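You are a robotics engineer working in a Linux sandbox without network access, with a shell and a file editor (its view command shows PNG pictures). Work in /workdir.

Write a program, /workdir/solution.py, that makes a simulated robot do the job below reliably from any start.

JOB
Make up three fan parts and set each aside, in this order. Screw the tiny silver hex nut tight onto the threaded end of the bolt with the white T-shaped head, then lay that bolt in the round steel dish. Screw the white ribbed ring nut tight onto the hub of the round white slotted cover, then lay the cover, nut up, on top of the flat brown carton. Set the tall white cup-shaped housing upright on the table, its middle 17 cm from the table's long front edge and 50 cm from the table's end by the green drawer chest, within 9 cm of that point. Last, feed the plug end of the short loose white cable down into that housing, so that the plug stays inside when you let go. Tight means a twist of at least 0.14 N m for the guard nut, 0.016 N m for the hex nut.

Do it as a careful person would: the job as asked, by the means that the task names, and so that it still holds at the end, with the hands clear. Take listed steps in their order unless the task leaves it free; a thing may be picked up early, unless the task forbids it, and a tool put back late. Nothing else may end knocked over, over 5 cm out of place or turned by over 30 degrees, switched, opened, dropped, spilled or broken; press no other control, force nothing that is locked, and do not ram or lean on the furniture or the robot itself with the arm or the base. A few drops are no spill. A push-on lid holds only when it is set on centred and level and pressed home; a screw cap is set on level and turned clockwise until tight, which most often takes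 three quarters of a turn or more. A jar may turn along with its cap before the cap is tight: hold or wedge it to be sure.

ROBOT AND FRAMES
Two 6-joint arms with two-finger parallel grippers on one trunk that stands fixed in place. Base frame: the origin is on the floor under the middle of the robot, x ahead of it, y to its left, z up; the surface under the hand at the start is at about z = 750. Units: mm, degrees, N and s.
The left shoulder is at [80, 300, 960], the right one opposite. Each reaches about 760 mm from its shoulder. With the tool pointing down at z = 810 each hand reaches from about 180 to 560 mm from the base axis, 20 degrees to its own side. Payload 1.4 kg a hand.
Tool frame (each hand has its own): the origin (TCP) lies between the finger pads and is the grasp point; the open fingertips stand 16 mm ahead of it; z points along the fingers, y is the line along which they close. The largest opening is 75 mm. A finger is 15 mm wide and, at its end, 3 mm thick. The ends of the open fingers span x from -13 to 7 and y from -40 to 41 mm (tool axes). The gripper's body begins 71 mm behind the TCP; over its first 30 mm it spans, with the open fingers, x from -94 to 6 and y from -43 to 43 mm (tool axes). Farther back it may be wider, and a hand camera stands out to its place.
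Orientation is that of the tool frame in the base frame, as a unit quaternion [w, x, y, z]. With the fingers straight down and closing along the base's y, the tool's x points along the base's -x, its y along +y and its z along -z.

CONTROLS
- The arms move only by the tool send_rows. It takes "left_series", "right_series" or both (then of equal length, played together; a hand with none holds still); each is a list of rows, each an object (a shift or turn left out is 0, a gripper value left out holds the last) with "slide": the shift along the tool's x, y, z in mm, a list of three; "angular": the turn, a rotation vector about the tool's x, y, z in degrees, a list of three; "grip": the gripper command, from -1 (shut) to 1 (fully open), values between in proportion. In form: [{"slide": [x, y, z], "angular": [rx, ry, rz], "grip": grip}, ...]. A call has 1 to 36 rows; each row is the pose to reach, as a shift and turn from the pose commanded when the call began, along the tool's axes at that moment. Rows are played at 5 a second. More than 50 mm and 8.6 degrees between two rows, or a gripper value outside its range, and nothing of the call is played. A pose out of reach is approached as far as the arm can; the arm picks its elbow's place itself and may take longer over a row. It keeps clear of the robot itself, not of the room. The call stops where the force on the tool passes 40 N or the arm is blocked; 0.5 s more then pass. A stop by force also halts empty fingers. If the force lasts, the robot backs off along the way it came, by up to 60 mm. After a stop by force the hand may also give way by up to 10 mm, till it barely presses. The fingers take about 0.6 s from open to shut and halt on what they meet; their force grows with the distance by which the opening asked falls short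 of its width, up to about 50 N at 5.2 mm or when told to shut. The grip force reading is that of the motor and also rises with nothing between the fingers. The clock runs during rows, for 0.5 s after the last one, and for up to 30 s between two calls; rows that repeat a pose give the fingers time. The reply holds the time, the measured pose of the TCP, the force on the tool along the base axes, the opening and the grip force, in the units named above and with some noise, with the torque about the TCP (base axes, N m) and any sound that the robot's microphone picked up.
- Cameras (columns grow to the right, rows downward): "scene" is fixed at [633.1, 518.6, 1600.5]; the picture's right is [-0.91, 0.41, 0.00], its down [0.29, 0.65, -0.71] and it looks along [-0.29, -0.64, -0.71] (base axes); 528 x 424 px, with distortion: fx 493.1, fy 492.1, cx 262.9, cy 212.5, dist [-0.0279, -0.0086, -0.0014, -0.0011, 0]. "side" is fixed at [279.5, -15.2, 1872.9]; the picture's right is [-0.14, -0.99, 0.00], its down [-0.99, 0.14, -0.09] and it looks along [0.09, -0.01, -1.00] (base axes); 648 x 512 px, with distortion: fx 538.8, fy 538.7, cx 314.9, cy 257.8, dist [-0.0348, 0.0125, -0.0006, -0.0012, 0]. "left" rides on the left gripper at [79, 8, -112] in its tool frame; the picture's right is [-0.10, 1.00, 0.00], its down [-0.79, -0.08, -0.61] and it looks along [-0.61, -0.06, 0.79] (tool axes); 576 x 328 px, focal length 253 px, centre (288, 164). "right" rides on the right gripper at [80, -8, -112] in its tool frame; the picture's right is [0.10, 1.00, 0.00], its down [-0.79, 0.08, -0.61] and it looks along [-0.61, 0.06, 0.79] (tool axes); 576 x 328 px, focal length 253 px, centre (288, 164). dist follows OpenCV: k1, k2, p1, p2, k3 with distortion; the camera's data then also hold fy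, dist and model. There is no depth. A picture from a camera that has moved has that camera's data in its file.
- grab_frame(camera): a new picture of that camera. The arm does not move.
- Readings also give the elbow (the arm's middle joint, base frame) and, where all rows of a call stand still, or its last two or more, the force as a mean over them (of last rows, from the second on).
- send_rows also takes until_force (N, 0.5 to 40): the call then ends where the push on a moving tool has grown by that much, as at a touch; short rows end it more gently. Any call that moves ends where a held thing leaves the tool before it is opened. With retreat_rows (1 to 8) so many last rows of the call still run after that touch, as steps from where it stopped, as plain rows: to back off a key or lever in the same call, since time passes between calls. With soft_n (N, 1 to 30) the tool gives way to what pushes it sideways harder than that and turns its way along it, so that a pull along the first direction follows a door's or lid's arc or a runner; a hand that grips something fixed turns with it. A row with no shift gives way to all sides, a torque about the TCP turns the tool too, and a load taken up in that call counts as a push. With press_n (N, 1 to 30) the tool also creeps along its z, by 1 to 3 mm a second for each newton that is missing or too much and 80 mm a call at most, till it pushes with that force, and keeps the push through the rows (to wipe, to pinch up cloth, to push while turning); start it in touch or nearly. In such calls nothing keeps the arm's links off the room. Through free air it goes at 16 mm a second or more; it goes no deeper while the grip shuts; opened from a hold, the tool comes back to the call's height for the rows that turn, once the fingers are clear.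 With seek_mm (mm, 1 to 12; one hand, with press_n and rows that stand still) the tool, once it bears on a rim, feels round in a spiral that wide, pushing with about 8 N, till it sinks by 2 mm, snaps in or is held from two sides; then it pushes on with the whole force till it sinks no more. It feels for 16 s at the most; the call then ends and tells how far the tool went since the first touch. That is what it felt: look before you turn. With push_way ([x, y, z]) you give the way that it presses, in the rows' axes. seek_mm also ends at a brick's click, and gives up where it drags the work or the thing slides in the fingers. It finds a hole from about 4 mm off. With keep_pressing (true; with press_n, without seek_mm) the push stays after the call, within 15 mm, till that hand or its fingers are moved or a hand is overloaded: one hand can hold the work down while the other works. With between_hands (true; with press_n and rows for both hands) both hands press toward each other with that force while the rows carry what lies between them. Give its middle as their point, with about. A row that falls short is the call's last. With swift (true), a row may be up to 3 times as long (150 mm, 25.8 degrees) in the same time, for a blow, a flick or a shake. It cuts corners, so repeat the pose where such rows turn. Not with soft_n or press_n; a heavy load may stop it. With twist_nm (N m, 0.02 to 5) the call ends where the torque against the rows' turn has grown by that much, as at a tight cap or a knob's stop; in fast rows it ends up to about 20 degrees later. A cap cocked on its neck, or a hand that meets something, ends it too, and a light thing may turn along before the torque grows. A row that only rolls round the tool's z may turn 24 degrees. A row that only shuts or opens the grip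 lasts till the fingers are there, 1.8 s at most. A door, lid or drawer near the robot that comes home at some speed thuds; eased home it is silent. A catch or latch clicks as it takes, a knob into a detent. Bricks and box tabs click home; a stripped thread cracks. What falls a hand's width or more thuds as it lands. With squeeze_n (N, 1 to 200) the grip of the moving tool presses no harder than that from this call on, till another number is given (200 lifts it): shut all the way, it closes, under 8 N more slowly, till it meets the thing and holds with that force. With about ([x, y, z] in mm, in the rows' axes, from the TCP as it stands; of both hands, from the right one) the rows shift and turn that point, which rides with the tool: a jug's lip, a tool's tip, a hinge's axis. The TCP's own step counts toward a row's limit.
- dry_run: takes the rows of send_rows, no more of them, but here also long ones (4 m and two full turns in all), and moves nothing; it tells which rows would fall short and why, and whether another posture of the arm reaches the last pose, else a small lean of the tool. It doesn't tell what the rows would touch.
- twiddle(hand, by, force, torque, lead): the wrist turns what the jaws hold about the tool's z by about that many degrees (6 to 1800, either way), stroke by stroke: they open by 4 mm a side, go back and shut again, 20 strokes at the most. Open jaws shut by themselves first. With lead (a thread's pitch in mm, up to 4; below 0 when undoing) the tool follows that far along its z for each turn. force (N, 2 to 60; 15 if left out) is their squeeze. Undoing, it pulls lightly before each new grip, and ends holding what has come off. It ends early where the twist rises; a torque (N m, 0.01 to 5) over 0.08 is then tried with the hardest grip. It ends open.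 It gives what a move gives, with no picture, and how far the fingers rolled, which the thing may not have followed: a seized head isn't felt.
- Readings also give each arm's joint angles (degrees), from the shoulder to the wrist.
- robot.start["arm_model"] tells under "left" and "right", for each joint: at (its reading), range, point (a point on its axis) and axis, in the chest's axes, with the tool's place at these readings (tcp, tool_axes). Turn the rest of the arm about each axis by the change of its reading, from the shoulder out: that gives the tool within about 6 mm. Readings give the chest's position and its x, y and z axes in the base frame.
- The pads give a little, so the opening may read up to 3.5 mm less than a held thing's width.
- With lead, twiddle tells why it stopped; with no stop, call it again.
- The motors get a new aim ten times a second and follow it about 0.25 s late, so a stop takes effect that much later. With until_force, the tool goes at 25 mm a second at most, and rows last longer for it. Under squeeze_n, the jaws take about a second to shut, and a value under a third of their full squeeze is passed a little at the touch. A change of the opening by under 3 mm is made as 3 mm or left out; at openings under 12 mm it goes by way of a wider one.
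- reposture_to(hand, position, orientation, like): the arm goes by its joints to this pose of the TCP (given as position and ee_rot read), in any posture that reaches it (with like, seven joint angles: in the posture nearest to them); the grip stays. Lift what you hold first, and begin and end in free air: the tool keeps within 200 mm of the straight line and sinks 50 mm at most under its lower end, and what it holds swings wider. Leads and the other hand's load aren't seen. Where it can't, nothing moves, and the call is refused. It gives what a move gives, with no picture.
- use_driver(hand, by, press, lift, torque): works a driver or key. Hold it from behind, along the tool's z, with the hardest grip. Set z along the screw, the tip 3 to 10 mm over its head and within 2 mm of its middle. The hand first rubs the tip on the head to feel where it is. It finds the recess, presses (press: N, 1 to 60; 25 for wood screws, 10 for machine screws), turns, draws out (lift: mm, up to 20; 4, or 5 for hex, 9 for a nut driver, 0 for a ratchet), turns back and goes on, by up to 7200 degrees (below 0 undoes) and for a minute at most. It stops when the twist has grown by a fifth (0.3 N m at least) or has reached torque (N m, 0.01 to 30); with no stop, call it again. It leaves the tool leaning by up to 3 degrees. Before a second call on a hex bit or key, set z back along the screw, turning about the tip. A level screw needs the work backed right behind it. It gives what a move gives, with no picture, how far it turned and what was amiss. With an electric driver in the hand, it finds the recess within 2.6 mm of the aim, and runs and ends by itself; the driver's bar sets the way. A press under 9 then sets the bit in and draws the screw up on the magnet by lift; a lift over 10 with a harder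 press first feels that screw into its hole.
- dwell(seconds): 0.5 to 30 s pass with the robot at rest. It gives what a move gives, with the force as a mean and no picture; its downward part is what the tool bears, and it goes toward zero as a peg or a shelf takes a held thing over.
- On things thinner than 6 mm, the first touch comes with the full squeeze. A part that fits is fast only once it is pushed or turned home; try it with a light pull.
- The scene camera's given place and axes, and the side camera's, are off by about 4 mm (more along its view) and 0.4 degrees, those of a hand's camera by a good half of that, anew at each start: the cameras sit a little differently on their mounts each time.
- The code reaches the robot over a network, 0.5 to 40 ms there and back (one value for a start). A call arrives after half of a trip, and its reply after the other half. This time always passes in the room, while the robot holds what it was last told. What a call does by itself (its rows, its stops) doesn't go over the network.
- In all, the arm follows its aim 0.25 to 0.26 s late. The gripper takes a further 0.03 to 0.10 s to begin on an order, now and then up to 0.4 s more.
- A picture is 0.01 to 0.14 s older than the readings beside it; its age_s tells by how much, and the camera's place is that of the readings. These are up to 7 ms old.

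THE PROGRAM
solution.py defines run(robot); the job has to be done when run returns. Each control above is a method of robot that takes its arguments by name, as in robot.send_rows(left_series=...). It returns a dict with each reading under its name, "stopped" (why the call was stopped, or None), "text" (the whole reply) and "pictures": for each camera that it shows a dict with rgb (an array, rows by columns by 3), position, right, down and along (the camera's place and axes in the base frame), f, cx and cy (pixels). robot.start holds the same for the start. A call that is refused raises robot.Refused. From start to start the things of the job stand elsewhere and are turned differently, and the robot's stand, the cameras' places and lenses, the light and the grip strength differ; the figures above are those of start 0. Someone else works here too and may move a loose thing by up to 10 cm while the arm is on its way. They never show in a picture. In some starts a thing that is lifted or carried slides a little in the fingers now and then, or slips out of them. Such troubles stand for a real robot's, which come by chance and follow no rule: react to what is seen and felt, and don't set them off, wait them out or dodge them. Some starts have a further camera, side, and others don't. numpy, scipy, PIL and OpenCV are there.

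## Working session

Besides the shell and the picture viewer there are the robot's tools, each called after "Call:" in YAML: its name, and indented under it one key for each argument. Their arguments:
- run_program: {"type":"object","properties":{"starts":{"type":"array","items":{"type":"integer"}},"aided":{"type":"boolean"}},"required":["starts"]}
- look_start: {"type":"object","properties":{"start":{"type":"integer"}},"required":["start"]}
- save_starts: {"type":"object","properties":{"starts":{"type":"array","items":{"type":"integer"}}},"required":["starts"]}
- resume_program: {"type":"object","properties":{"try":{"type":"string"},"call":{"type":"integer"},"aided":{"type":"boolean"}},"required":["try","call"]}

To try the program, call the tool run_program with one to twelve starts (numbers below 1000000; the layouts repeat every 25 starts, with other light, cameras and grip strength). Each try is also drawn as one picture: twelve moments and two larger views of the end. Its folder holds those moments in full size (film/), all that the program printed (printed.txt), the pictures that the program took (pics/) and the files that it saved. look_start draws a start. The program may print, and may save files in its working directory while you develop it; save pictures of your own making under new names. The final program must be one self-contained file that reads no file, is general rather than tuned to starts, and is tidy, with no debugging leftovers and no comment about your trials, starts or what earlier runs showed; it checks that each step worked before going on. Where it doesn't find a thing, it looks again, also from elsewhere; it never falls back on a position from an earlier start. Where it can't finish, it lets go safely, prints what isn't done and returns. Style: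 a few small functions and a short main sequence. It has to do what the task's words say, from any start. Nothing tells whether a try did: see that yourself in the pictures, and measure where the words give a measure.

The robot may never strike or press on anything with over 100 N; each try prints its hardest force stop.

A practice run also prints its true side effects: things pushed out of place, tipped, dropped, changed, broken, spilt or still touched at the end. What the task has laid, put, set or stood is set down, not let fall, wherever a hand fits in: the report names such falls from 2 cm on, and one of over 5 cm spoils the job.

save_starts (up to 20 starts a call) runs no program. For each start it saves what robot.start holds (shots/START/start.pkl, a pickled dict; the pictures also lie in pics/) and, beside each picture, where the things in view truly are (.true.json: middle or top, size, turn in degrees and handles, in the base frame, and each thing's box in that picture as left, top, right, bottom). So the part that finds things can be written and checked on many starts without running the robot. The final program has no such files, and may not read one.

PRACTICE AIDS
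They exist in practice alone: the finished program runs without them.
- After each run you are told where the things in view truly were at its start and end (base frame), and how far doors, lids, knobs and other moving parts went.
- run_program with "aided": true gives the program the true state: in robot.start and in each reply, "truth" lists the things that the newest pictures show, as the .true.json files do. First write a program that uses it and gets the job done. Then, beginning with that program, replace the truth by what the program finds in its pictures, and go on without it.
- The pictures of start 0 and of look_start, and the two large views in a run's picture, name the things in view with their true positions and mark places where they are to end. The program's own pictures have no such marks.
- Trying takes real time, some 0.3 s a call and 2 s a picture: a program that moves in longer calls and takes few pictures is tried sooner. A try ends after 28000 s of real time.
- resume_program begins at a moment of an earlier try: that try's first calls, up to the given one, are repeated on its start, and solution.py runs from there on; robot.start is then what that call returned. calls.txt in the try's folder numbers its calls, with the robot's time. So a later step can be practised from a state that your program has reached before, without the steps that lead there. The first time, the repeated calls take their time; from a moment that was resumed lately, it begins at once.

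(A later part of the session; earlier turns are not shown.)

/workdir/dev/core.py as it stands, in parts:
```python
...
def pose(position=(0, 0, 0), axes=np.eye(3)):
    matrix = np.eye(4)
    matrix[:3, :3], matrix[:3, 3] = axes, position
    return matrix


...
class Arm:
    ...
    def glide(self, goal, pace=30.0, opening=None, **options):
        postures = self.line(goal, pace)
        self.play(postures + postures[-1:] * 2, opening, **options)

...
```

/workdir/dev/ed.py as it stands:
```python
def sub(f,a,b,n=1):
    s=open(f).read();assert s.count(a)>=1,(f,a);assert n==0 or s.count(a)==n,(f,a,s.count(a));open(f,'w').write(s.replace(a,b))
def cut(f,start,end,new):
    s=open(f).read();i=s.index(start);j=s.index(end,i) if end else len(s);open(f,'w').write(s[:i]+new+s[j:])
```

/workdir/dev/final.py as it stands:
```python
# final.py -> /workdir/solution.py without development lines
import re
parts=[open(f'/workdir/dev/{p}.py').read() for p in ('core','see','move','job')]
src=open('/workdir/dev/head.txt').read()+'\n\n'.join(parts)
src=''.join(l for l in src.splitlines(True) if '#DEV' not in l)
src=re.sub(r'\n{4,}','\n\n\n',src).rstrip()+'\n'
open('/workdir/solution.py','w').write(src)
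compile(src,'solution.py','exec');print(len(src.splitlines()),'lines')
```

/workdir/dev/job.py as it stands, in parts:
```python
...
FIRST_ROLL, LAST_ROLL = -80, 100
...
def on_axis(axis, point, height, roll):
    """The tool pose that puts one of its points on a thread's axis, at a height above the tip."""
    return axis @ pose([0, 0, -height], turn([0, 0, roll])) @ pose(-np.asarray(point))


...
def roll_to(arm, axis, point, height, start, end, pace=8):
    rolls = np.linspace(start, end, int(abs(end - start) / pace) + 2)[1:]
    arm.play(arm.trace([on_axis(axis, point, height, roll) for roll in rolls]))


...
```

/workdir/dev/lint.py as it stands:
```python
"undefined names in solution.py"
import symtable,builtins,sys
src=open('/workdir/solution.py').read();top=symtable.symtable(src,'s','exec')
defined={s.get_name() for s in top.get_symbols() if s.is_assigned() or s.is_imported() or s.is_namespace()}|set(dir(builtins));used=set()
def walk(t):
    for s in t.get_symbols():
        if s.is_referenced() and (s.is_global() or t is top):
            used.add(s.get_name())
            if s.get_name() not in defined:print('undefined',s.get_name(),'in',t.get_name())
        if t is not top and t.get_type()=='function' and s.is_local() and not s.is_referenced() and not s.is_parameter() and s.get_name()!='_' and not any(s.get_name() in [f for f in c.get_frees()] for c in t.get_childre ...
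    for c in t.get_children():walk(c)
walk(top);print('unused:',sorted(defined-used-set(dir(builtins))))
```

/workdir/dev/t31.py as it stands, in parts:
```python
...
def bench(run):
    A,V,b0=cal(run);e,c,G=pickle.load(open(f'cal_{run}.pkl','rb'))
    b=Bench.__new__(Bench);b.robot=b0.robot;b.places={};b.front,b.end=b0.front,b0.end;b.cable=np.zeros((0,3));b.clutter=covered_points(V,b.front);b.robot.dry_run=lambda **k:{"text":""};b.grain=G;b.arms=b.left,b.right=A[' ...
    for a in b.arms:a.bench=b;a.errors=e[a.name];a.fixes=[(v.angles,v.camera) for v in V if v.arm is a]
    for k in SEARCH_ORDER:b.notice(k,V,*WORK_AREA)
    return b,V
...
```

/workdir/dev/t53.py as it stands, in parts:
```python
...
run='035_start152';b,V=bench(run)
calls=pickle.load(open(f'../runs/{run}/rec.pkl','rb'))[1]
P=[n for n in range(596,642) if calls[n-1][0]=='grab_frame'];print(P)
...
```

```bash
cd /workdir/dev; cp final_v2.py ../solution.py; wc -l ../solution.py; grep TRIAL ../runs/041_start*/out.txt | sed 's#../runs/##'
```

```text
1633 ../solution.py
041_start204/out.txt:[95 217s] TRIAL ('A', (0, 0), [1.8, -2.6], [-1.1, -3.5], [-1.1, -3.5], [-2.3, 0.3], 784.0, [-2.2, 0.4], 0.0)
041_start204/out.txt:[104 244s] TRIAL ('B', (0, 0), [0.9, -2.9], [-2.3, -2.8], [-2.3, -2.8], [-0.7, -1.2], 784.0, [-1.8, -0.6], -1.0)
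041_start204/out.txt:[112 270s] TRIAL ('C', (0, 0), [3.0, -2.2], [-2.3, -1.8], [-2.3, -1.8], [-0.4, -1.2], 784.0, [-0.6, -1.2], -1.0)
041_start204/out.txt:[119 294s] TRIAL ('D', (0, 0), [0.5, -2.0], [-2.7, -1.9], [-2.7, -1.9], [-6.8, -2.2], 785.0, [-7.8, -2.5], -10.0)
041_start204/out.txt:[128 322s] TRIAL ('A', (-3, 0), [-0.9, -3.4], [-5.3, -2.7], [-5.3, -2.7], [-10.8, -8.5], 788.0, [0.0, 0.0], 0.0)
041_start204/out.txt:[136 345s] TRIAL ('B', (-3, 0), [-2.1, -2.7], [-4.0, -3.3], [-4.0, -3.3], [-7.9, -7.7], 788.0, [0.0, 0.0], 0.0)
041_start204/out.txt:[143 366s] TRIAL ('C', (-3, 0), [-1.8, -3.7], [-4.0, -3.3], [-4.0, -3.3], [-5.7, -8.0], 788.0, [0.0, 0.0], 0.0)
041_start204/out.txt:[151 393s] TRIAL ('D', (-3, 0), [-0.2, -2.2], [-5.3, -2.7], [-5.3, -2.7], [-1.9, -6.9], 788.0, [0.0, 0.0], 0.0)
041_start204/out.txt:[160 419s] TRIAL ('A', (3, 0), [5.5, -3.6], [-0.9, -3.4], [-0.9, -3.4], [0.2, 0.0], 784.0, [0.0, 0.0], 0.0)
041_start204/out.txt:[169 446s] TRIAL ('B', (3, 0), [4.0, -1.9], [1.8, -1.6], [0.8, -1.8], [0.3, 0.1], 784.0, [0.1, 0.0], -1.0)
041_start204/out.txt:[177 472s] TRIAL ('C', (3, 0), [4.1, -1.9], [0.9, -1.8], [0.9, -1.8], [0.3, 0.1], 784.0, [0.1, 0.0], -1.0)
041_start204/out.txt:[185 500s] TRIAL ('D', (3, 0), [5.4, -2.5], [0.3, -3.1], [0.3, -3.1], [-6.0, -2.9], 788.0, [-1.2, -2.5], -1.0)
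041_start204/out.txt:[194 526s] TRIAL ('A', (0, 3), [1.3, 0.4], [-3.1, 1.1], [-3.1, 1.1], [-14.1, 3.0], 788.0, [0.3, -1.0], 0.0)
041_start204/out.txt:[202 549s] TRIAL ('B', (0, 3), [-0.0, 1.0], [-1.0, 0.7], [-1.0, 0.7], [2.7, -1.3], 783.0, [2.7, -1.3], -3.0)
041_start204/out.txt:[210 574s] TRIAL ('C', (0, 3), [1.6, 1.4], [-2.5, 1.2], [-2.5, 1.2], [-0.3, 0.9], 784.0, [-0.4, 0.9], 1.0)
041_start204/out.txt:[218 602s] TRIAL ('D', (0, 3), [1.0, 0.2], [-2.1, 0.3], [-2.1, 0.3], [-1.5, 1.5], 784.0, [-1.5, 1.6], 0.0)
041_start204/out.txt:[227 629s] TRIAL ('A', (0, -3), [1.7, -4.9], [-3.4, -5.4], [-3.4, -5.4], [-9.0, -4.0], 788.0, [-0.6, -1.2], -1.0)
041_start204/out.txt:[236 655s] TRIAL ('B', (0, -3), [1.6, -4.9], [-3.5, -5.4], [-3.5, -5.4], [-4.7, 8.9], 788.0, [-2.0, 0.4], -2.0)
041_start204/out.txt:[243 677s] TRIAL ('C', (0, -3), [1.4, -4.9], [-2.7, -5.1], [-2.7, -5.1], [-5.6, 4.5], 788.0, [-5.1, 0.5], -3.0)
041_start204/out.txt:[251 704s] TRIAL ('D', (0, -3), [1.8, -3.7], [-0.1, -4.3], [-0.1, -4.3], [-2.8, 1.2], 784.0, [-3.4, 1.0], -1.0)
041_start204/out.txt:[259 727s] TRIAL ('A', (6, 0), [6.7, -2.2], [3.6, -2.1], [3.8, -3.1], [-6.6, 7.3], 788.0, [0.0, 0.0], 0.0)
041_start204/out.txt:[268 753s] TRIAL ('B', (6, 0), [5.3, -0.6], [3.6, -2.1], [3.6, -2.1], [1.1, -0.8], 783.0, [0.4, -0.9], -1.0)
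041_start204/out.txt:[276 779s] TRIAL ('C', (6, 0), [7.6, -0.9], [6.6, -1.2], [6.6, -1.2], [-5.6, -9.1], 788.0, [-3.3, -5.2], -4.0)
041_start204/out.txt:[284 806s] TRIAL ('D', (6, 0), [7.2, -1.0], [6.3, -1.3], [6.3, -1.3], [-2.9, 1.2], 784.0, [-3.3, 1.1], -2.0)
041_start214/out.txt:[113 265s] TRIAL ('A', (0, 0), [2.8, -2.2], [1.4, -2.0], [1.4, -2.0], [0.3, -0.3], 784.0, [0.4, -0.6], -3.0)
041_start214/out.txt:[122 293s] TRIAL ('B', (0, 0), [2.7, -2.0], [-0.3, -2.9], [-0.3, -2.9], [0.2, -0.1], 785.0, [-0.0, 0.1], -1.0)
041_start214/out.txt:[130 319s] TRIAL ('C', (0, 0), [3.4, -4.6], [-0.7, -3.8], [-0.7, -3.8], [0.8, 0.9], 784.0, [0.8, 0.6], 0.0)
041_start214/out.txt:[138 347s] TRIAL ('D', (0, 0), [3.6, -3.1], [-0.5, -2.4], [-0.5, -2.4], [-0.1, 0.4], 785.0, [0.0, -0.1], 1.0)
041_start214/out.txt:[147 374s] TRIAL ('A', (-3, 0), [-0.1, -2.9], [-2.9, -2.4], [-3.7, -3.0], [-8.0, -7.2], 788.0, [-0.8, -0.6], 0.0)
041_start214/out.txt:[156 401s] TRIAL ('B', (-3, 0), [1.9, -3.9], [-3.1, -3.8], [-3.1, -3.8], [-4.1, -5.7], 788.0, [0.0, 0.0], 0.0)
041_start214/out.txt:[164 426s] TRIAL ('C', (-3, 0), [1.9, -3.9], [-3.1, -3.8], [-3.1, -3.8], [-3.6, -6.6], 788.0, [0.0, 0.0], 0.0)
041_start214/out.txt:[172 454s] TRIAL ('D', (-3, 0), [1.3, -3.1], [-2.3, -3.2], [-2.3, -3.2], [-3.3, -5.2], 788.0, [-0.0, 0.1], -1.0)
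041_start214/out.txt:[181 480s] TRIAL ('A', (3, 0), [8.6, -3.0], [2.7, -3.4], [2.7, -3.4], [-0.4, -0.7], 785.0, [-0.8, -0.5], -1.0)
041_start214/out.txt:[190 508s] TRIAL ('B', (3, 0), [8.2, -3.8], [1.8, -3.4], [1.8, -3.4], [2.3, -0.6], 784.0, [1.4, -0.2], -1.0)
041_start214/out.txt:[198 534s] TRIAL ('C', (3, 0), [8.1, -3.4], [3.1, -3.3], [3.1, -3.3], [2.2, -0.3], 784.0, [2.2, 0.3], 0.0)
041_start214/out.txt:[206 562s] TRIAL ('D', (3, 0), [8.1, -3.2], [2.3, -3.7], [2.3, -3.7], [-1.6, -1.6], 786.0, [-2.5, -1.2], -6.0)
041_start214/out.txt:[214 586s] TRIAL ('A', (0, 3), [3.0, 0.3], [-0.6, 0.2], [-1.4, -0.4], [3.0, 0.3], 783.0, [2.2, 0.4], -1.0)
041_start214/out.txt:[223 613s] TRIAL ('B', (0, 3), [4.9, -0.3], [1.3, -0.4], [1.3, -0.4], [3.6, -0.1], 783.0, [3.6, 0.3], -2.0)
041_start214/out.txt:[231 639s] TRIAL ('C', (0, 3), [4.0, 0.0], [-0.4, -0.7], [-0.4, -0.7], [5.9, 2.6], 783.0, [5.8, 1.7], -23.0)
041_start214/out.txt:[239 667s] TRIAL ('D', (0, 3), [3.0, 0.2], [-0.6, 0.1], [-0.6, 0.1], [-1.1, 0.9], 784.0, [-1.7, 1.6], -23.0)
041_start214/out.txt:[247 691s] TRIAL ('A', (0, -3), [2.5, -6.6], [-1.1, -6.7], [-1.1, -6.7], [-2.8, -4.3], 784.0, [-2.7, -3.9], -7.0)
041_start214/out.txt:[255 715s] TRIAL ('B', (0, -3), [3.3, -6.1], [-1.1, -6.7], [-1.1, -6.7], [0.2, -3.4], 784.0, [0.2, -3.4], -2.0)
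041_start214/out.txt:[263 741s] TRIAL ('C', (0, -3), [3.7, -4.4], [0.9, -3.9], [0.9, -3.9], [-0.2, -5.9], 784.0, [-0.2, -5.8], -7.0)
041_start214/out.txt:[271 769s] TRIAL ('D', (0, -3), [3.2, -4.3], [1.0, -4.6], [1.0, -4.6], [-1.5, -6.4], 785.0, [-2.2, -6.0], -10.0)
041_start214/out.txt:[279 793s] TRIAL ('A', (6, 0), [9.5, -1.9], [7.3, -2.2], [7.3, -2.2], [2.0, -3.5], 784.0, [1.8, -2.4], -1.0)
041_start214/out.txt:[288 820s] TRIAL ('B', (6, 0), [7.2, -1.2], [7.2, -1.2], [7.2, -1.2], [4.8, -2.9], 785.0, [4.2, -2.0], -3.0)
041_start214/out.txt:[295 843s] TRIAL ('C', (6, 0), [8.6, -0.1], [7.0, -1.3], [7.0, -1.3], [5.4, -2.4], 785.0, [4.8, -2.8], -4.0)
041_start214/out.txt:[303 871s] TRIAL ('D', (6, 0), [9.2, -1.0], [7.0, -1.3], [7.0, -1.3], [1.3, -5.3], 786.0, [0.9, -5.6], -6.0)
041_start217/out.txt:[114 226s] TRIAL ('A', (0, 0), [3.6, 0.2], [-0.6, 0.8], [-0.6, 0.8], [0.0, 0.0], 783.0, [0.1, -0.1], -1.0)
041_start217/out.txt:[123 253s] TRIAL ('B', (0, 0), [2.4, -1.7], [-1.0, -0.5], [-0.4, -1.3], [-4.7, 13.0], 786.0, [-13.6, -13.7], -10.0)
041_start217/out.txt:[131 279s] TRIAL ('C', (0, 0), [3.8, -0.7], [-2.6, -0.5], [-2.6, -0.5], [-5.5, 13.5], 788.0, [-35.5, 6.9], -26.0)
041_start217/out.txt:[138 303s] TRIAL ('D', (0, 0), [2.0, 0.6], [-1.8, -1.0], [-1.8, -1.0], [-2.3, 14.8], 788.0, [-32.1, 10.7], -27.0)
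041_start217/out.txt:[146 327s] TRIAL ('A', (-3, 0), [-0.8, -0.0], [-4.4, -0.2], [-4.6, -1.6], [-8.1, 13.2], 788.0, [-39.5, 10.7], -29.0)
041_start217/out.txt:[154 350s] TRIAL ('B', (-3, 0), [-0.9, 0.8], [-3.9, -0.2], [-3.9, -0.2], [-3.5, 12.6], 788.0, [-34.4, 14.6], -26.0)
041_start217/out.txt:[161 372s] TRIAL ('C', (-3, 0), [-0.1, 1.1], [-4.5, 0.3], [-4.5, 0.3], [-2.1, 12.1], 789.0, [-32.8, 19.5], -27.0)
041_start217/out.txt:[168 396s] TRIAL ('D', (-3, 0), [-0.1, 0.8], [-2.9, 1.2], [-2.9, 1.2], [-2.5, 14.0], 789.0, [-33.7, 20.1], -27.0)
041_start218/out.txt:[95 222s] TRIAL ('A', (0, 0), [6.0, 0.3], [1.6, 0.7], [1.6, 0.7], [2.3, -1.2], 783.0, [2.3, -1.3], -4.0)
041_start218/out.txt:[103 245s] TRIAL ('B', (0, 0), [6.1, 1.4], [2.0, 0.8], [2.0, 0.8], [4.4, -2.5], 783.0, [4.0, -2.8], -4.0)
041_start218/out.txt:[111 271s] TRIAL ('C', (0, 0), [7.1, 0.7], [3.0, 0.1], [3.0, 0.1], [6.7, 1.6], 783.0, [6.4, 1.3], -18.0)
041_start218/out.txt:[119 299s] TRIAL ('D', (0, 0), [5.7, 1.3], [2.9, 0.2], [2.9, 0.2], [1.8, 2.9], 783.0, [1.2, 3.1], -21.0)
041_start218/out.txt:[127 323s] TRIAL ('A', (-3, 0), [2.5, 1.4], [0.7, 0.7], [0.7, 0.7], [0.3, 1.6], 783.0, [0.4, 1.1], -3.0)
041_start218/out.txt:[135 347s] TRIAL ('B', (-3, 0), [2.9, 1.3], [3.2, 0.4], [3.2, 0.4], [3.8, 1.7], 783.0, [4.3, 1.6], -5.0)
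041_start218/out.txt:[143 373s] TRIAL ('C', (-3, 0), [2.3, 0.9], [0.0, 1.1], [0.0, 1.1], [3.0, 4.5], 783.0, [3.0, 4.6], -46.0)
041_start218/out.txt:[150 397s] TRIAL ('D', (-3, 0), [2.8, 1.1], [0.6, 1.3], [0.6, 1.3], [-2.4, 3.4], 783.0, [-2.0, 3.8], -26.0)
041_start218/out.txt:[159 424s] TRIAL ('A', (3, 0), [9.0, 1.3], [5.9, 1.1], [5.0, 0.7], [4.4, -0.6], 783.0, [4.9, 0.4], -6.0)
041_start218/out.txt:[168 452s] TRIAL ('B', (3, 0), [9.7, 0.9], [5.2, 1.3], [5.6, 0.4], [4.3, 0.9], 783.0, [3.6, 1.2], -3.0)
041_start218/out.txt:[175 474s] TRIAL ('C', (3, 0), [9.1, 1.6], [7.3, 0.8], [7.3, 0.8], [3.8, 1.6], 784.0, [3.6, 1.3], -2.0)
041_start218/out.txt:[182 498s] TRIAL ('D', (3, 0), [9.1, 1.4], [7.2, 0.7], [7.2, 0.7], [4.2, 2.7], 783.0, [4.6, 2.9], -30.0)
041_start218/out.txt:[248 619s] TRIAL ('A', (0, 0), [6.2, -1.1], [3.1, -1.2], [3.1, -1.2], [2.8, -0.2], 783.0, [2.2, -0.4], -1.0)
041_start218/out.txt:[256 643s] TRIAL ('B', (0, 0), [6.3, -0.1], [1.8, 0.5], [2.2, -0.5], [5.0, -2.7], 783.0, [5.0, -2.8], -4.0)
041_start218/out.txt:[264 668s] TRIAL ('C', (0, 0), [4.9, 0.3], [3.0, -0.4], [3.0, -0.4], [2.7, 0.6], 784.0, [2.5, 1.1], -35.0)
041_start218/out.txt:[272 696s] TRIAL ('D', (0, 0), [4.7, 1.0], [2.8, 0.4], [2.8, 0.4], [0.6, 0.7], 784.0, [0.2, 1.0], -49.0)
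041_start218/out.txt:[280 720s] TRIAL ('A', (-3, 0), [2.3, 1.6], [-0.8, 1.5], [-0.8, 1.5], [-0.2, -0.4], 783.0, [0.2, -0.3], -4.0)
041_start218/out.txt:[288 744s] TRIAL ('B', (-3, 0), [2.3, 2.0], [-0.8, 2.0], [-0.8, 2.0], [0.8, -2.8], 783.0, [1.1, -3.1], -3.0)
041_start218/out.txt:[295 766s] TRIAL ('C', (-3, 0), [2.6, 1.5], [1.0, -0.1], [1.0, -0.1], [2.3, -0.7], 783.0, [2.7, -0.6], -17.0)
041_start218/out.txt:[303 794s] TRIAL ('D', (-3, 0), [2.7, 1.0], [2.4, -1.2], [2.4, -1.2], [-3.3, -0.0], 784.0, [-3.9, 0.2], -34.0)
041_start218/out.txt:[311 818s] TRIAL ('A', (3, 0), [8.0, 1.6], [4.9, 1.5], [4.9, 1.5], [2.7, -1.3], 783.0, [2.7, -1.3], -2.0)
041_start218/out.txt:[319 842s] TRIAL ('B', (3, 0), [7.5, 1.6], [5.3, 1.8], [4.6, 0.6], [2.4, -2.3], 784.0, [2.1, -2.7], -3.0)
041_start218/out.txt:[326 864s] TRIAL ('C', (3, 0), [8.6, 2.2], [5.4, 2.2], [5.4, 2.2], [8.0, 0.9], 783.0, [7.4, 0.7], -9.0)
041_start218/out.txt:[333 889s] TRIAL ('D', (3, 0), [8.5, 2.3], [5.7, 1.3], [5.7, 1.3], [6.9, 3.8], 783.0, [6.9, 3.9], -20.0)
041_start218/out.txt:[393 1004s] TRIAL ('A', (0, 0), [5.8, -0.9], [2.7, -0.5], [2.7, -0.5], [2.1, -2.6], 783.0, [2.8, -2.8], -4.0)
041_start218/out.txt:[402 1031s] TRIAL ('B', (0, 0), [7.2, -0.7], [2.1, -0.7], [2.1, -0.7], [6.6, -2.8], 783.0, [6.8, -3.1], -4.0)
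041_start218/out.txt:[410 1056s] TRIAL ('C', (0, 0), [7.2, -0.4], [2.1, -0.4], [2.1, -0.4], [7.0, 0.5], 783.0, [7.1, 0.7], -8.0)
041_start218/out.txt:[418 1084s] TRIAL ('D', (0, 0), [6.2, -0.4], [2.2, -1.2], [2.2, -1.2], [-2.3, 1.0], 785.0, [-3.1, 1.3], -25.0)
041_start218/out.txt:[427 1111s] TRIAL ('A', (-3, 0), [3.2, -0.9], [2.4, -2.0], [2.4, -2.0], [-1.3, 1.3], 783.0, [-1.3, 2.2], -7.0)
041_start218/out.txt:[436 1139s] TRIAL ('B', (-3, 0), [5.1, -0.2], [2.6, -2.7], [2.6, -2.7], [3.0, 0.4], 783.0, [2.9, 0.8], -9.0)
041_start218/out.txt:[443 1161s] TRIAL ('C', (-3, 0), [3.0, -0.3], [2.6, -3.4], [2.6, -3.4], [3.8, 0.9], 783.0, [3.8, 1.1], -8.0)
041_start218/out.txt:[451 1189s] TRIAL ('D', (-3, 0), [4.0, -0.8], [3.4, -2.9], [3.4, -2.9], [-0.5, 1.4], 783.0, [-0.6, 1.8], -25.0)
041_start218/out.txt:[460 1216s] TRIAL ('A', (3, 0), [9.1, 0.1], [6.4, -1.5], [6.4, -1.5], [1.1, -0.5], 783.0, [1.0, 0.1], -1.0)
041_start218/out.txt:[468 1240s] TRIAL ('B', (3, 0), [9.1, -0.7], [6.1, -1.3], [6.1, -1.3], [1.6, 0.9], 784.0, [1.0, 0.2], 0.0)
041_start218/out.txt:[476 1266s] TRIAL ('C', (3, 0), [8.9, 0.3], [7.1, -1.1], [7.1, -1.1], [9.7, 6.5], 783.0, [9.8, 6.3], -20.0)
041_start218/out.txt:[483 1290s] TRIAL ('D', (3, 0), [9.8, -0.2], [5.8, -1.0], [5.8, -1.0], [9.0, 8.8], 783.0, [9.0, 9.1], -22.0)
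041_start218/out.txt:[547 1406s] TRIAL ('A', (0, 0), [5.7, 0.0], [2.7, -0.2], [2.7, -0.2], [0.7, 0.7], 783.0, [0.9, 1.0], -1.0)
041_start218/out.txt:[556 1433s] TRIAL ('B', (0, 0), [7.0, 0.5], [1.9, 1.1], [2.0, 0.1], [4.1, -1.7], 783.0, [3.8, -2.0], -5.0)
041_start218/out.txt:[563 1456s] TRIAL ('C', (0, 0), [5.7, 1.2], [2.7, 1.0], [2.7, 1.0], [5.5, 3.2], 783.0, [5.8, 3.6], -15.0)
041_start218/out.txt:[570 1480s] TRIAL ('D', (0, 0), [6.2, 0.6], [3.2, 0.4], [3.2, 0.4], [1.1, 2.2], 783.0, [0.8, 3.0], -17.0)
041_start218/out.txt:[579 1508s] TRIAL ('A', (-3, 0), [3.7, 0.9], [2.7, -0.2], [2.7, -0.2], [-2.7, 5.5], 783.0, [-1.8, 5.3], -9.0)
041_start218/out.txt:[587 1532s] TRIAL ('B', (-3, 0), [3.4, 1.7], [-0.6, 1.4], [-0.6, 1.4], [2.4, 2.6], 783.0, [2.5, 2.8], -6.0)
041_start218/out.txt:[595 1558s] TRIAL ('C', (-3, 0), [3.3, 0.5], [4.3, -0.5], [4.3, -0.5], [2.0, 4.4], 783.0, [2.1, 4.1], -41.0)
041_start218/out.txt:[602 1582s] TRIAL ('D', (-3, 0), [3.4, 0.9], [0.4, 0.7], [0.4, 0.7], [-2.8, 2.5], 783.0, [-2.5, 2.1], -44.0)
041_start218/out.txt:[610 1606s] TRIAL ('A', (3, 0), [9.0, 0.8], [6.0, 0.6], [6.0, 0.6], [4.8, 2.5], 783.0, [4.9, 2.7], -7.0)
041_start218/out.txt:[618 1630s] TRIAL ('B', (3, 0), [8.9, 1.4], [6.9, 1.2], [7.0, 0.2], [1.9, 0.9], 783.0, [0.9, 1.0], -1.0)
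041_start218/out.txt:[625 1652s] TRIAL ('C', (3, 0), [8.9, 1.1], [6.9, 1.0], [6.9, 1.0], [8.6, 5.1], 783.0, [7.7, 5.1], -17.0)
041_start222/out.txt:[120 258s] TRIAL ('A', (0, 0), [3.7, -0.2], [0.5, -0.0], [0.5, -0.0], [1.5, -0.4], 783.0, [1.0, -0.3], -1.0)
041_start222/out.txt:[128 281s] TRIAL ('B', (0, 0), [2.9, -0.3], [2.9, -0.3], [2.9, -0.3], [4.8, -1.0], 783.0, [5.0, -1.6], -5.0)
041_start222/out.txt:[136 307s] TRIAL ('C', (0, 0), [4.7, 0.5], [0.2, 0.1], [0.2, 0.1], [5.6, 0.2], 783.0, [5.7, 0.3], -42.0)
041_start222/out.txt:[143 332s] TRIAL ('D', (0, 0), [3.2, 0.0], [1.0, -0.2], [1.0, -0.2], [0.6, -1.1], 785.0, [0.6, -1.0], -41.0)
041_start222/out.txt:[152 359s] TRIAL ('A', (-3, 0), [-0.2, 1.1], [-3.3, 1.3], [-3.3, 1.3], [-3.1, -1.0], 784.0, [-2.6, -1.1], 0.0)
041_start222/out.txt:[160 382s] TRIAL ('B', (-3, 0), [0.5, 1.0], [-4.0, 0.6], [-4.0, 0.6], [0.1, 0.1], 784.0, [0.0, 0.1], -1.0)
041_start222/out.txt:[167 405s] TRIAL ('C', (-3, 0), [-0.7, 0.9], [-2.9, 0.7], [-2.9, 0.7], [0.2, 0.5], 783.0, [0.2, 0.7], -34.0)
041_start222/out.txt:[175 433s] TRIAL ('D', (-3, 0), [1.2, 0.9], [-4.2, 0.9], [-4.2, 0.9], [-1.7, -1.2], 784.0, [-1.4, -0.3], -3.0)
041_start222/out.txt:[184 460s] TRIAL ('A', (3, 0), [5.7, 1.1], [2.2, 0.4], [2.2, 0.4], [4.3, -2.6], 784.0, [4.2, -2.4], -4.0)
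041_start222/out.txt:[193 487s] TRIAL ('B', (3, 0), [5.8, 0.2], [1.7, 0.7], [1.7, 0.7], [6.0, -2.0], 785.0, [5.2, -2.6], -6.0)
041_start222/out.txt:[201 513s] TRIAL ('C', (3, 0), [5.8, 0.8], [2.3, 0.0], [2.3, 0.0], [7.9, -2.1], 784.0, [7.2, -2.2], -35.0)
041_start222/out.txt:[208 537s] TRIAL ('D', (3, 0), [6.2, 0.1], [1.8, -0.3], [1.8, -0.3], [3.3, -2.0], 785.0, [2.9, -1.1], -16.0)
041_start222/out.txt:[216 561s] TRIAL ('A', (0, 3), [3.2, 3.6], [-0.3, 2.8], [-0.3, 2.8], [1.7, -0.1], 784.0, [1.8, -0.6], -2.0)
041_start222/out.txt:[224 584s] TRIAL ('B', (0, 3), [2.5, 3.5], [-0.7, 3.6], [-1.0, 2.7], [4.2, -0.4], 784.0, [4.1, -0.4], -2.0)
041_start222/out.txt:[231 607s] TRIAL ('C', (0, 3), [3.7, 3.7], [-0.8, 3.3], [-0.8, 3.3], [4.4, 0.2], 784.0, [4.3, 0.1], -19.0)
041_start222/out.txt:[238 631s] TRIAL ('D', (0, 3), [2.8, 4.4], [-0.7, 3.6], [-0.7, 3.6], [-1.3, -0.5], 785.0, [-1.7, -0.9], -18.0)
041_start222/out.txt:[246 655s] TRIAL ('A', (0, -3), [2.6, -2.0], [-1.9, -2.4], [-1.9, -2.4], [-2.6, -4.2], 785.0, [-3.4, -3.5], -6.0)
041_start222/out.txt:[255 682s] TRIAL ('B', (0, -3), [3.0, -2.0], [-0.6, -2.8], [-0.6, -2.8], [0.7, -2.2], 785.0, [0.4, -2.0], -3.0)
041_start222/out.txt:[263 708s] TRIAL ('C', (0, -3), [4.1, -2.9], [-1.3, -2.9], [-1.3, -2.9], [-0.0, -2.4], 785.0, [0.5, -2.0], -4.0)
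041_start222/out.txt:[270 732s] TRIAL ('D', (0, -3), [2.4, -2.8], [-0.8, -2.6], [-0.8, -2.6], [-1.3, -1.3], 785.0, [-2.1, -0.9], -6.0)
041_start222/out.txt:[278 756s] TRIAL ('A', (6, 0), [8.5, 1.5], [5.0, 0.7], [5.0, 0.7], [2.6, -2.7], 785.0, [2.5, -2.7], -6.0)
041_start222/out.txt:[287 783s] TRIAL ('B', (6, 0), [9.7, 1.2], [3.9, 0.2], [3.9, 0.2], [2.5, -3.5], 785.0, [2.3, -2.9], -3.0)
041_start222/out.txt:[294 806s] TRIAL ('C', (6, 0), [8.0, 1.2], [4.4, 0.4], [4.4, 0.4], [3.0, -3.3], 785.0, [2.2, -2.9], -2.0)
041_start222/out.txt:[301 830s] TRIAL ('D', (6, 0), [8.9, -0.0], [4.4, -0.4], [4.4, -0.4], [1.9, -7.0], 785.0, [2.0, -6.9], -5.0)
041_start223/out.txt:[109 250s] TRIAL ('A', (0, 0), [4.4, -3.4], [-1.0, -2.8], [-1.0, -2.8], [0.2, -3.5], 787.0, [0.0, 0.0], 0.0)
041_start223/out.txt:[118 277s] TRIAL ('B', (0, 0), [4.4, -3.4], [-1.0, -2.8], [-1.0, -2.8], [0.5, -0.3], 784.0, [-0.0, -0.1], -1.0)
041_start223/out.txt:[126 303s] TRIAL ('C', (0, 0), [4.3, -3.8], [-2.0, -3.3], [-2.0, -3.3], [1.1, 0.6], 784.0, [1.0, 0.2], 0.0)
041_start223/out.txt:[133 327s] TRIAL ('D', (0, 0), [3.0, -3.1], [-1.1, -3.2], [-1.1, -3.2], [-1.8, -0.3], 784.0, [-1.9, -0.5], 0.0)
041_start223/out.txt:[141 351s] TRIAL ('A', (-3, 0), [-0.1, -2.9], [-3.3, -2.7], [-3.3, -2.7], [-4.5, -6.1], 788.0, [0.0, 0.0], 0.0)
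041_start223/out.txt:[149 374s] TRIAL ('B', (-3, 0), [-0.9, -4.1], [-4.3, -2.9], [-4.3, -2.9], [-5.2, -7.3], 788.0, [0.0, 0.0], 0.0)
041_start223/out.txt:[157 399s] TRIAL ('C', (-3, 0), [1.1, -3.6], [-4.0, -3.9], [-4.0, -3.9], [-0.4, -2.0], 787.0, [0.0, 0.0], 0.0)
041_start223/out.txt:[164 423s] TRIAL ('D', (-3, 0), [-1.1, -3.2], [-4.3, -2.9], [-4.3, -2.9], [-1.8, -0.3], 784.0, [-1.9, -0.5], 0.0)
041_start223/out.txt:[173 450s] TRIAL ('A', (3, 0), [6.2, -3.4], [2.1, -3.4], [1.1, -3.6], [0.1, 0.2], 784.0, [-0.3, 0.9], -1.0)
041_start223/out.txt:[181 474s] TRIAL ('B', (3, 0), [4.9, -2.8], [1.7, -2.6], [2.0, -3.6], [0.0, 0.1], 784.0, [-0.2, 1.0], 0.0)
041_start223/out.txt:[188 497s] TRIAL ('C', (3, 0), [6.1, -3.6], [1.7, -2.7], [1.7, -2.7], [1.0, 0.2], 784.0, [0.9, 0.2], -1.0)
041_start223/out.txt:[195 521s] TRIAL ('D', (3, 0), [6.0, -3.7], [0.7, -3.0], [0.7, -3.0], [-1.7, -1.6], 784.0, [-2.0, -0.7], -3.0)
041_start223/out.txt:[203 545s] TRIAL ('A', (0, 3), [0.9, 0.2], [-1.0, -0.3], [-2.0, -0.6], [-13.8, -2.6], 788.0, [0.0, 0.0], 0.0)
041_start223/out.txt:[211 568s] TRIAL ('B', (0, 3), [1.9, 0.4], [-1.3, 0.6], [-1.3, 0.6], [0.2, 3.1], 783.0, [-0.3, 3.3], -10.0)
041_start223/out.txt:[218 591s] TRIAL ('C', (0, 3), [2.4, 0.2], [-1.7, 0.2], [-1.7, 0.2], [-0.5, 3.6], 783.0, [-0.4, 3.4], -19.0)
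041_start223/out.txt:[225 616s] TRIAL ('D', (0, 3), [1.8, 0.6], [-1.3, 0.8], [-1.3, 0.8], [-5.0, 3.0], 785.0, [-5.7, 2.4], -26.0)
041_start223/out.txt:[233 640s] TRIAL ('A', (0, -3), [1.6, -6.4], [-1.5, -6.1], [-1.5, -6.1], [-1.6, -2.0], 784.0, [-1.4, -2.4], 0.0)
```

```bash
cd /workdir/dev; cat x7.py; grep -n "def start_ring_nut" -A75 job.py
```

```text
# ring nut catch trials: ways of pressing x offsets of the aim
def true_hub():
    c,y,_=tr('front cover');return np.array(c)-5*heading(y)
def way_A(arm,axis,nut):
    arm.settle(on_axis(axis,nut,-7,FIRST_ROLL),tries=1);a=tr('guard nut')[0]
    arm.glide(on_axis(axis,nut,-16,FIRST_ROLL),4);b=tr('guard nut')[0]
    roll_to(arm,axis,nut,-16,FIRST_ROLL,LAST_ROLL);return a,b
def way_B(arm,axis,nut):
    arm.settle(on_axis(axis,nut,-7,FIRST_ROLL),tries=1);a=tr('guard nut')[0];axis=axis@pose([4,0,0])
    arm.glide(on_axis(axis,nut,-16,FIRST_ROLL),4);b=tr('guard nut')[0]
    roll_to(arm,axis,nut,-16,FIRST_ROLL,LAST_ROLL);return a,b
def way_C(arm,axis,nut):
    arm.settle(on_axis(axis,nut,-7,FIRST_ROLL),tries=1);a=tr('guard nut')[0]
    arm.play(arm.trace([on_axis(axis@pose([4*p,0,0]),nut,-7-9*p,FIRST_ROLL+180*p) for p in np.linspace(0,1,25)[1:]]));return a,a
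def way_D(arm,axis,nut):
    arm.settle(on_axis(axis,nut,-7,FIRST_ROLL),tries=1);a=tr('guard nut')[0]
    P=np.linspace(0,1,34)[1:]
    arm.play(arm.trace([on_axis(axis@pose(np.array([4*p,0,0])+6*np.sin(np.pi*p)*heading(1200*p)),nut,-7-9*min(2*p,1),FIRST_ROLL+180*p) for p in P]));return a,a
def start_ring_nut(bench):
    arm,cover=bench.right,bench.places[COVER]
    nut=seen_in_hand(arm,RING_HOLE,[View(arm)])+[0,0,RING_NUT.height-TABLE]
    over_hub(arm,nut,FIRST_ROLL);base=hub_axis(arm,cover)@pose([2,0,0]);hub0=true_hub()
    for off in ((0,0),(-3,0),(3,0),(0,3),(0,-3),(6,0)):
        for way in (way_A,way_B,way_C,way_D):
            hub=true_hub();axis=shifted(base,(hub-hub0)*[1,1,0])@pose([*off,0]);yaw=tr('front cover')[1]
            rel=lambda p:(axis[:3,:3].T@(np.array(p)-hub))[:2].round(1).tolist()
            arm.settle(on_axis(axis,nut,8,FIRST_ROLL),1.2,2);up=tr('guard nut')[0]
            a,b=way(arm,axis,nut);arm.grip(0);c=tr('guard nut')[0]
            log('TRIAL',repr((way.__name__[-1],off,rel(up),rel(a),rel(b),rel(c),c[2],rel(true_hub()),float(wrapped(tr('front cover')[1]-yaw)))))
            if c[2]<786.5:
                axis=shifted(base,(true_hub()-hub0)*[1,1,0])
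                roll_to(arm,axis,nut,-14,LAST_ROLL,FIRST_ROLL-22)
                arm.glide(on_axis(axis,nut,16,FIRST_ROLL-22),4);View(arm)
                if tr('front cover')[0][2]>768:
                    log('STUCK');arm.glide(on_axis(axis,nut,-14,FIRST_ROLL-22),4);raise RuntimeError('stuck')
            else:
                arm.glide(on_axis(axis,nut,16,LAST_ROLL),4);roll_to(arm,axis,nut,16,LAST_ROLL,FIRST_ROLL);View(arm)
    raise RuntimeError('done')
STEPS={fit_ring_nut:'ring'}
222:def start_ring_nut(bench):
223-    """Set the nut on the hub, give it half a turn, and lift it to see that the cover comes along."""
224-    arm, cover = bench.right, bench.places[COVER]
225-    nut = seen_in_hand(arm, RING_HOLE, [View(arm)]) + [0, 0, RING_NUT.height - TABLE]
226-    axis = over_hub(arm, nut, FIRST_ROLL)
227-    if norm(gap(cover, bench.places[COVER])) < 12:  # it was seen better before the nut hid it
228-        axis = hub_axis(arm, cover)
229-    axis = axis @ pose([next(bench.ring_offsets), 0, 0])  # the hand gives way outward as it presses
230-    def st(t): log(t, apply(inverse(axis) @ arm.tool, nut), arm.force, round(arm.moment[2], 2), tr('guard nut'), tr('front cover'))  #DEV
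231-    arm.settle(on_axis(axis, nut, 8, FIRST_ROLL), 1.2)
232-    st('above')  #DEV
233-    arm.settle(on_axis(axis, nut, -7, FIRST_ROLL), tries=1)
234-    st('on')  #DEV
235-    arm.glide(on_axis(axis, nut, -16, FIRST_ROLL), 4)
236-    roll_to(arm, axis, nut, -16, FIRST_ROLL, LAST_ROLL)
237-    st('turned')  #DEV
238-    arm.glide(on_axis(axis, nut, -5, LAST_ROLL), 6)
239-    resting = View(arm)
240-    arm.glide(on_axis(axis, nut, 22, LAST_ROLL), 6)
241-    st('lifted')  #DEV
242-    if not cover_unmoved(resting, View(arm), axis):
243-        arm.glide(on_axis(axis, nut, 45, LAST_ROLL), 10)
244-        raise Trouble("the ring nut did not catch")
245-    arm.glide(on_axis(axis, nut, -10, LAST_ROLL), 4)
246-    arm.load = None
247-
248-
249-def press_down(arm, axis, height, force):
250-    """Push on the gripped nut with about this force. Returns the height that it took to aim at."""
251-    idle = arm.force[2]
252-    for depth in range(14, 50, 5):
253-        arm.glide(on_axis(axis, PAD, height - depth, FIRST_ROLL), 5)
254-        if arm.force[2] - idle > force:
255-            break
256-    return height - depth
257-
258-
259-def run_ring_nut_down(bench):
260-    """Turn the nut on by half turns, pressing so that the table holds the cover, until the twist is well over tight."""
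261-    arm = bench.right
262-    for _ in range(10):
263-        arm.grip(72)
264-        axis, height = hub_axis(arm, bench.places[COVER]), 4 - min(bench.ring_turned / 120, 5)
265-        roll_to(arm, axis, PAD, height + 4, LAST_ROLL, FIRST_ROLL - 8)
266-        roll_to(arm, axis, PAD, height + 4, FIRST_ROLL - 8, FIRST_ROLL)
267-        idle = arm.moment[2]
268-        cover = find(COVER._replace(least=0.4), [View(arm)], axis[:3, 3], 30)
269-        if cover is None:
270-            raise Trouble("the cover is not under the hand")
271-        bench.places[COVER], axis = cover, hub_axis(arm, cover)
272-        arm.settle(on_axis(axis, PAD, height, FIRST_ROLL), tries=1)
273-        arm.grip(0, squeeze_n=200)
274-        log('regrip', bench.ring_turned, arm.opening, idle, apply(inverse(axis) @ arm.tool, PAD), tr('guard nut'), tr('front cover'))  #DEV
275-        if not 38 < arm.opening < 52:
276-            raise Trouble("the fingers missed the ring nut on the hub")
277-        pressed, twists = press_down(arm, axis, height, 11 if bench.ring_turned < 500 else 18), [0]
278-        for roll in range(FIRST_ROLL, LAST_ROLL, 30):
279-            roll_to(arm, axis, PAD, pressed, roll, roll + 30)
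280-            bench.ring_turned += 30
281-            twists.append(arm.moment[2] - idle)
282-            log('   ', bench.ring_turned, round(twists[-1], 2), pressed, arm.force, tr('guard nut'), tr('front cover'))  #DEV
283-            if bench.ring_turned > 640 and min(twists[-2:]) > 0.2:
284-                return arm.glide(on_axis(axis, PAD, height, roll + 30), 8)
285-        arm.glide(on_axis(axis, PAD, height, LAST_ROLL), 8)
286-    raise Trouble("the ring nut does not get tight")
287-
288-
289-def fit_ring_nut(bench):
290-    arm = bench.right
291-    park(bench.left)
292-    look_at(arm, HOUSING)
293-    if not workable(arm, look_at(arm, COVER), 14):
294-        bring_near(arm, COVER, lambda cover: workable(arm, cover, 25))
295-        look_at(arm, COVER)
296-    if not bench.ring_turned and bench.finds(RING_NUT):
297-        take(arm, RING_NUT)
```

```bash
cd /workdir/dev; cp job.py job_v8.py; cat > e_18.py <<'EOF'
from ed import sub
sub('job.py', """    axis = axis @ pose([next(bench.ring_offsets), 0, 0])  # the hand gives way outward as it presses
""", """    axis = axis @ pose([next(bench.ring_offsets), 1, 0])
    inward = axis @ pose([4, 0, 0])  # the hand gives way outward as it presses
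""")
sub('job.py', """    arm.glide(on_axis(axis, nut, -16, FIRST_ROLL), 4)
    roll_to(arm, axis, nut, -16, FIRST_ROLL, LAST_ROLL)
""", """    arm.glide(on_axis(inward, nut, -16, FIRST_ROLL), 4)
    roll_to(arm, inward, nut, -16, FIRST_ROLL, LAST_ROLL)
""")
EOF
python3 e_18.py; grep -n "ring_offsets" *.py | grep -v "_v[0-9]\|^e_\|^x[0-9]"
```

```text
job.py:229:    axis = axis @ pose([next(bench.ring_offsets), 1, 0])
move.py:45:        self.ring_offsets = cycle((2.5, 4.5, 0.5))  # how far inward of the hub one attempt after another aims the ring nut
```

```bash
cd /workdir/dev; sed -i 's/cycle((2.5, 4.5, 0.5))/cycle((4.5, 7, 2))/' move.py; python3 final.py && python3 lint.py; diff final_v2.py ../solution.py; cp ../solution.py final_v3.py
```

```text
1634 lines
unused local grip in play
unused local errors in cameras
unused local along in centre_line
unused local farthest in plug_over
unused: ['run']
797c797
<         self.ring_offsets = cycle((2.5, 4.5, 0.5))  # how far inward of the hub one attempt after another aims the ring nut
---
>         self.ring_offsets = cycle((4.5, 7, 2))  # how far inward of the hub one attempt after another aims the ring nut
1302c1302,1303
<     axis = axis @ pose([next(bench.ring_offsets), 0, 0])  # the hand gives way outward as it presses
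---
>     axis = axis @ pose([next(bench.ring_offsets), 1, 0])
>     inward = axis @ pose([4, 0, 0])  # the hand gives way outward as it presses
1305,1306c1306,1307
<     arm.glide(on_axis(axis, nut, -16, FIRST_ROLL), 4)
<     roll_to(arm, axis, nut, -16, FIRST_ROLL, LAST_ROLL)
---
>     arm.glide(on_axis(inward, nut, -16, FIRST_ROLL), 4)
>     roll_to(arm, inward, nut, -16, FIRST_ROLL, LAST_ROLL)
```

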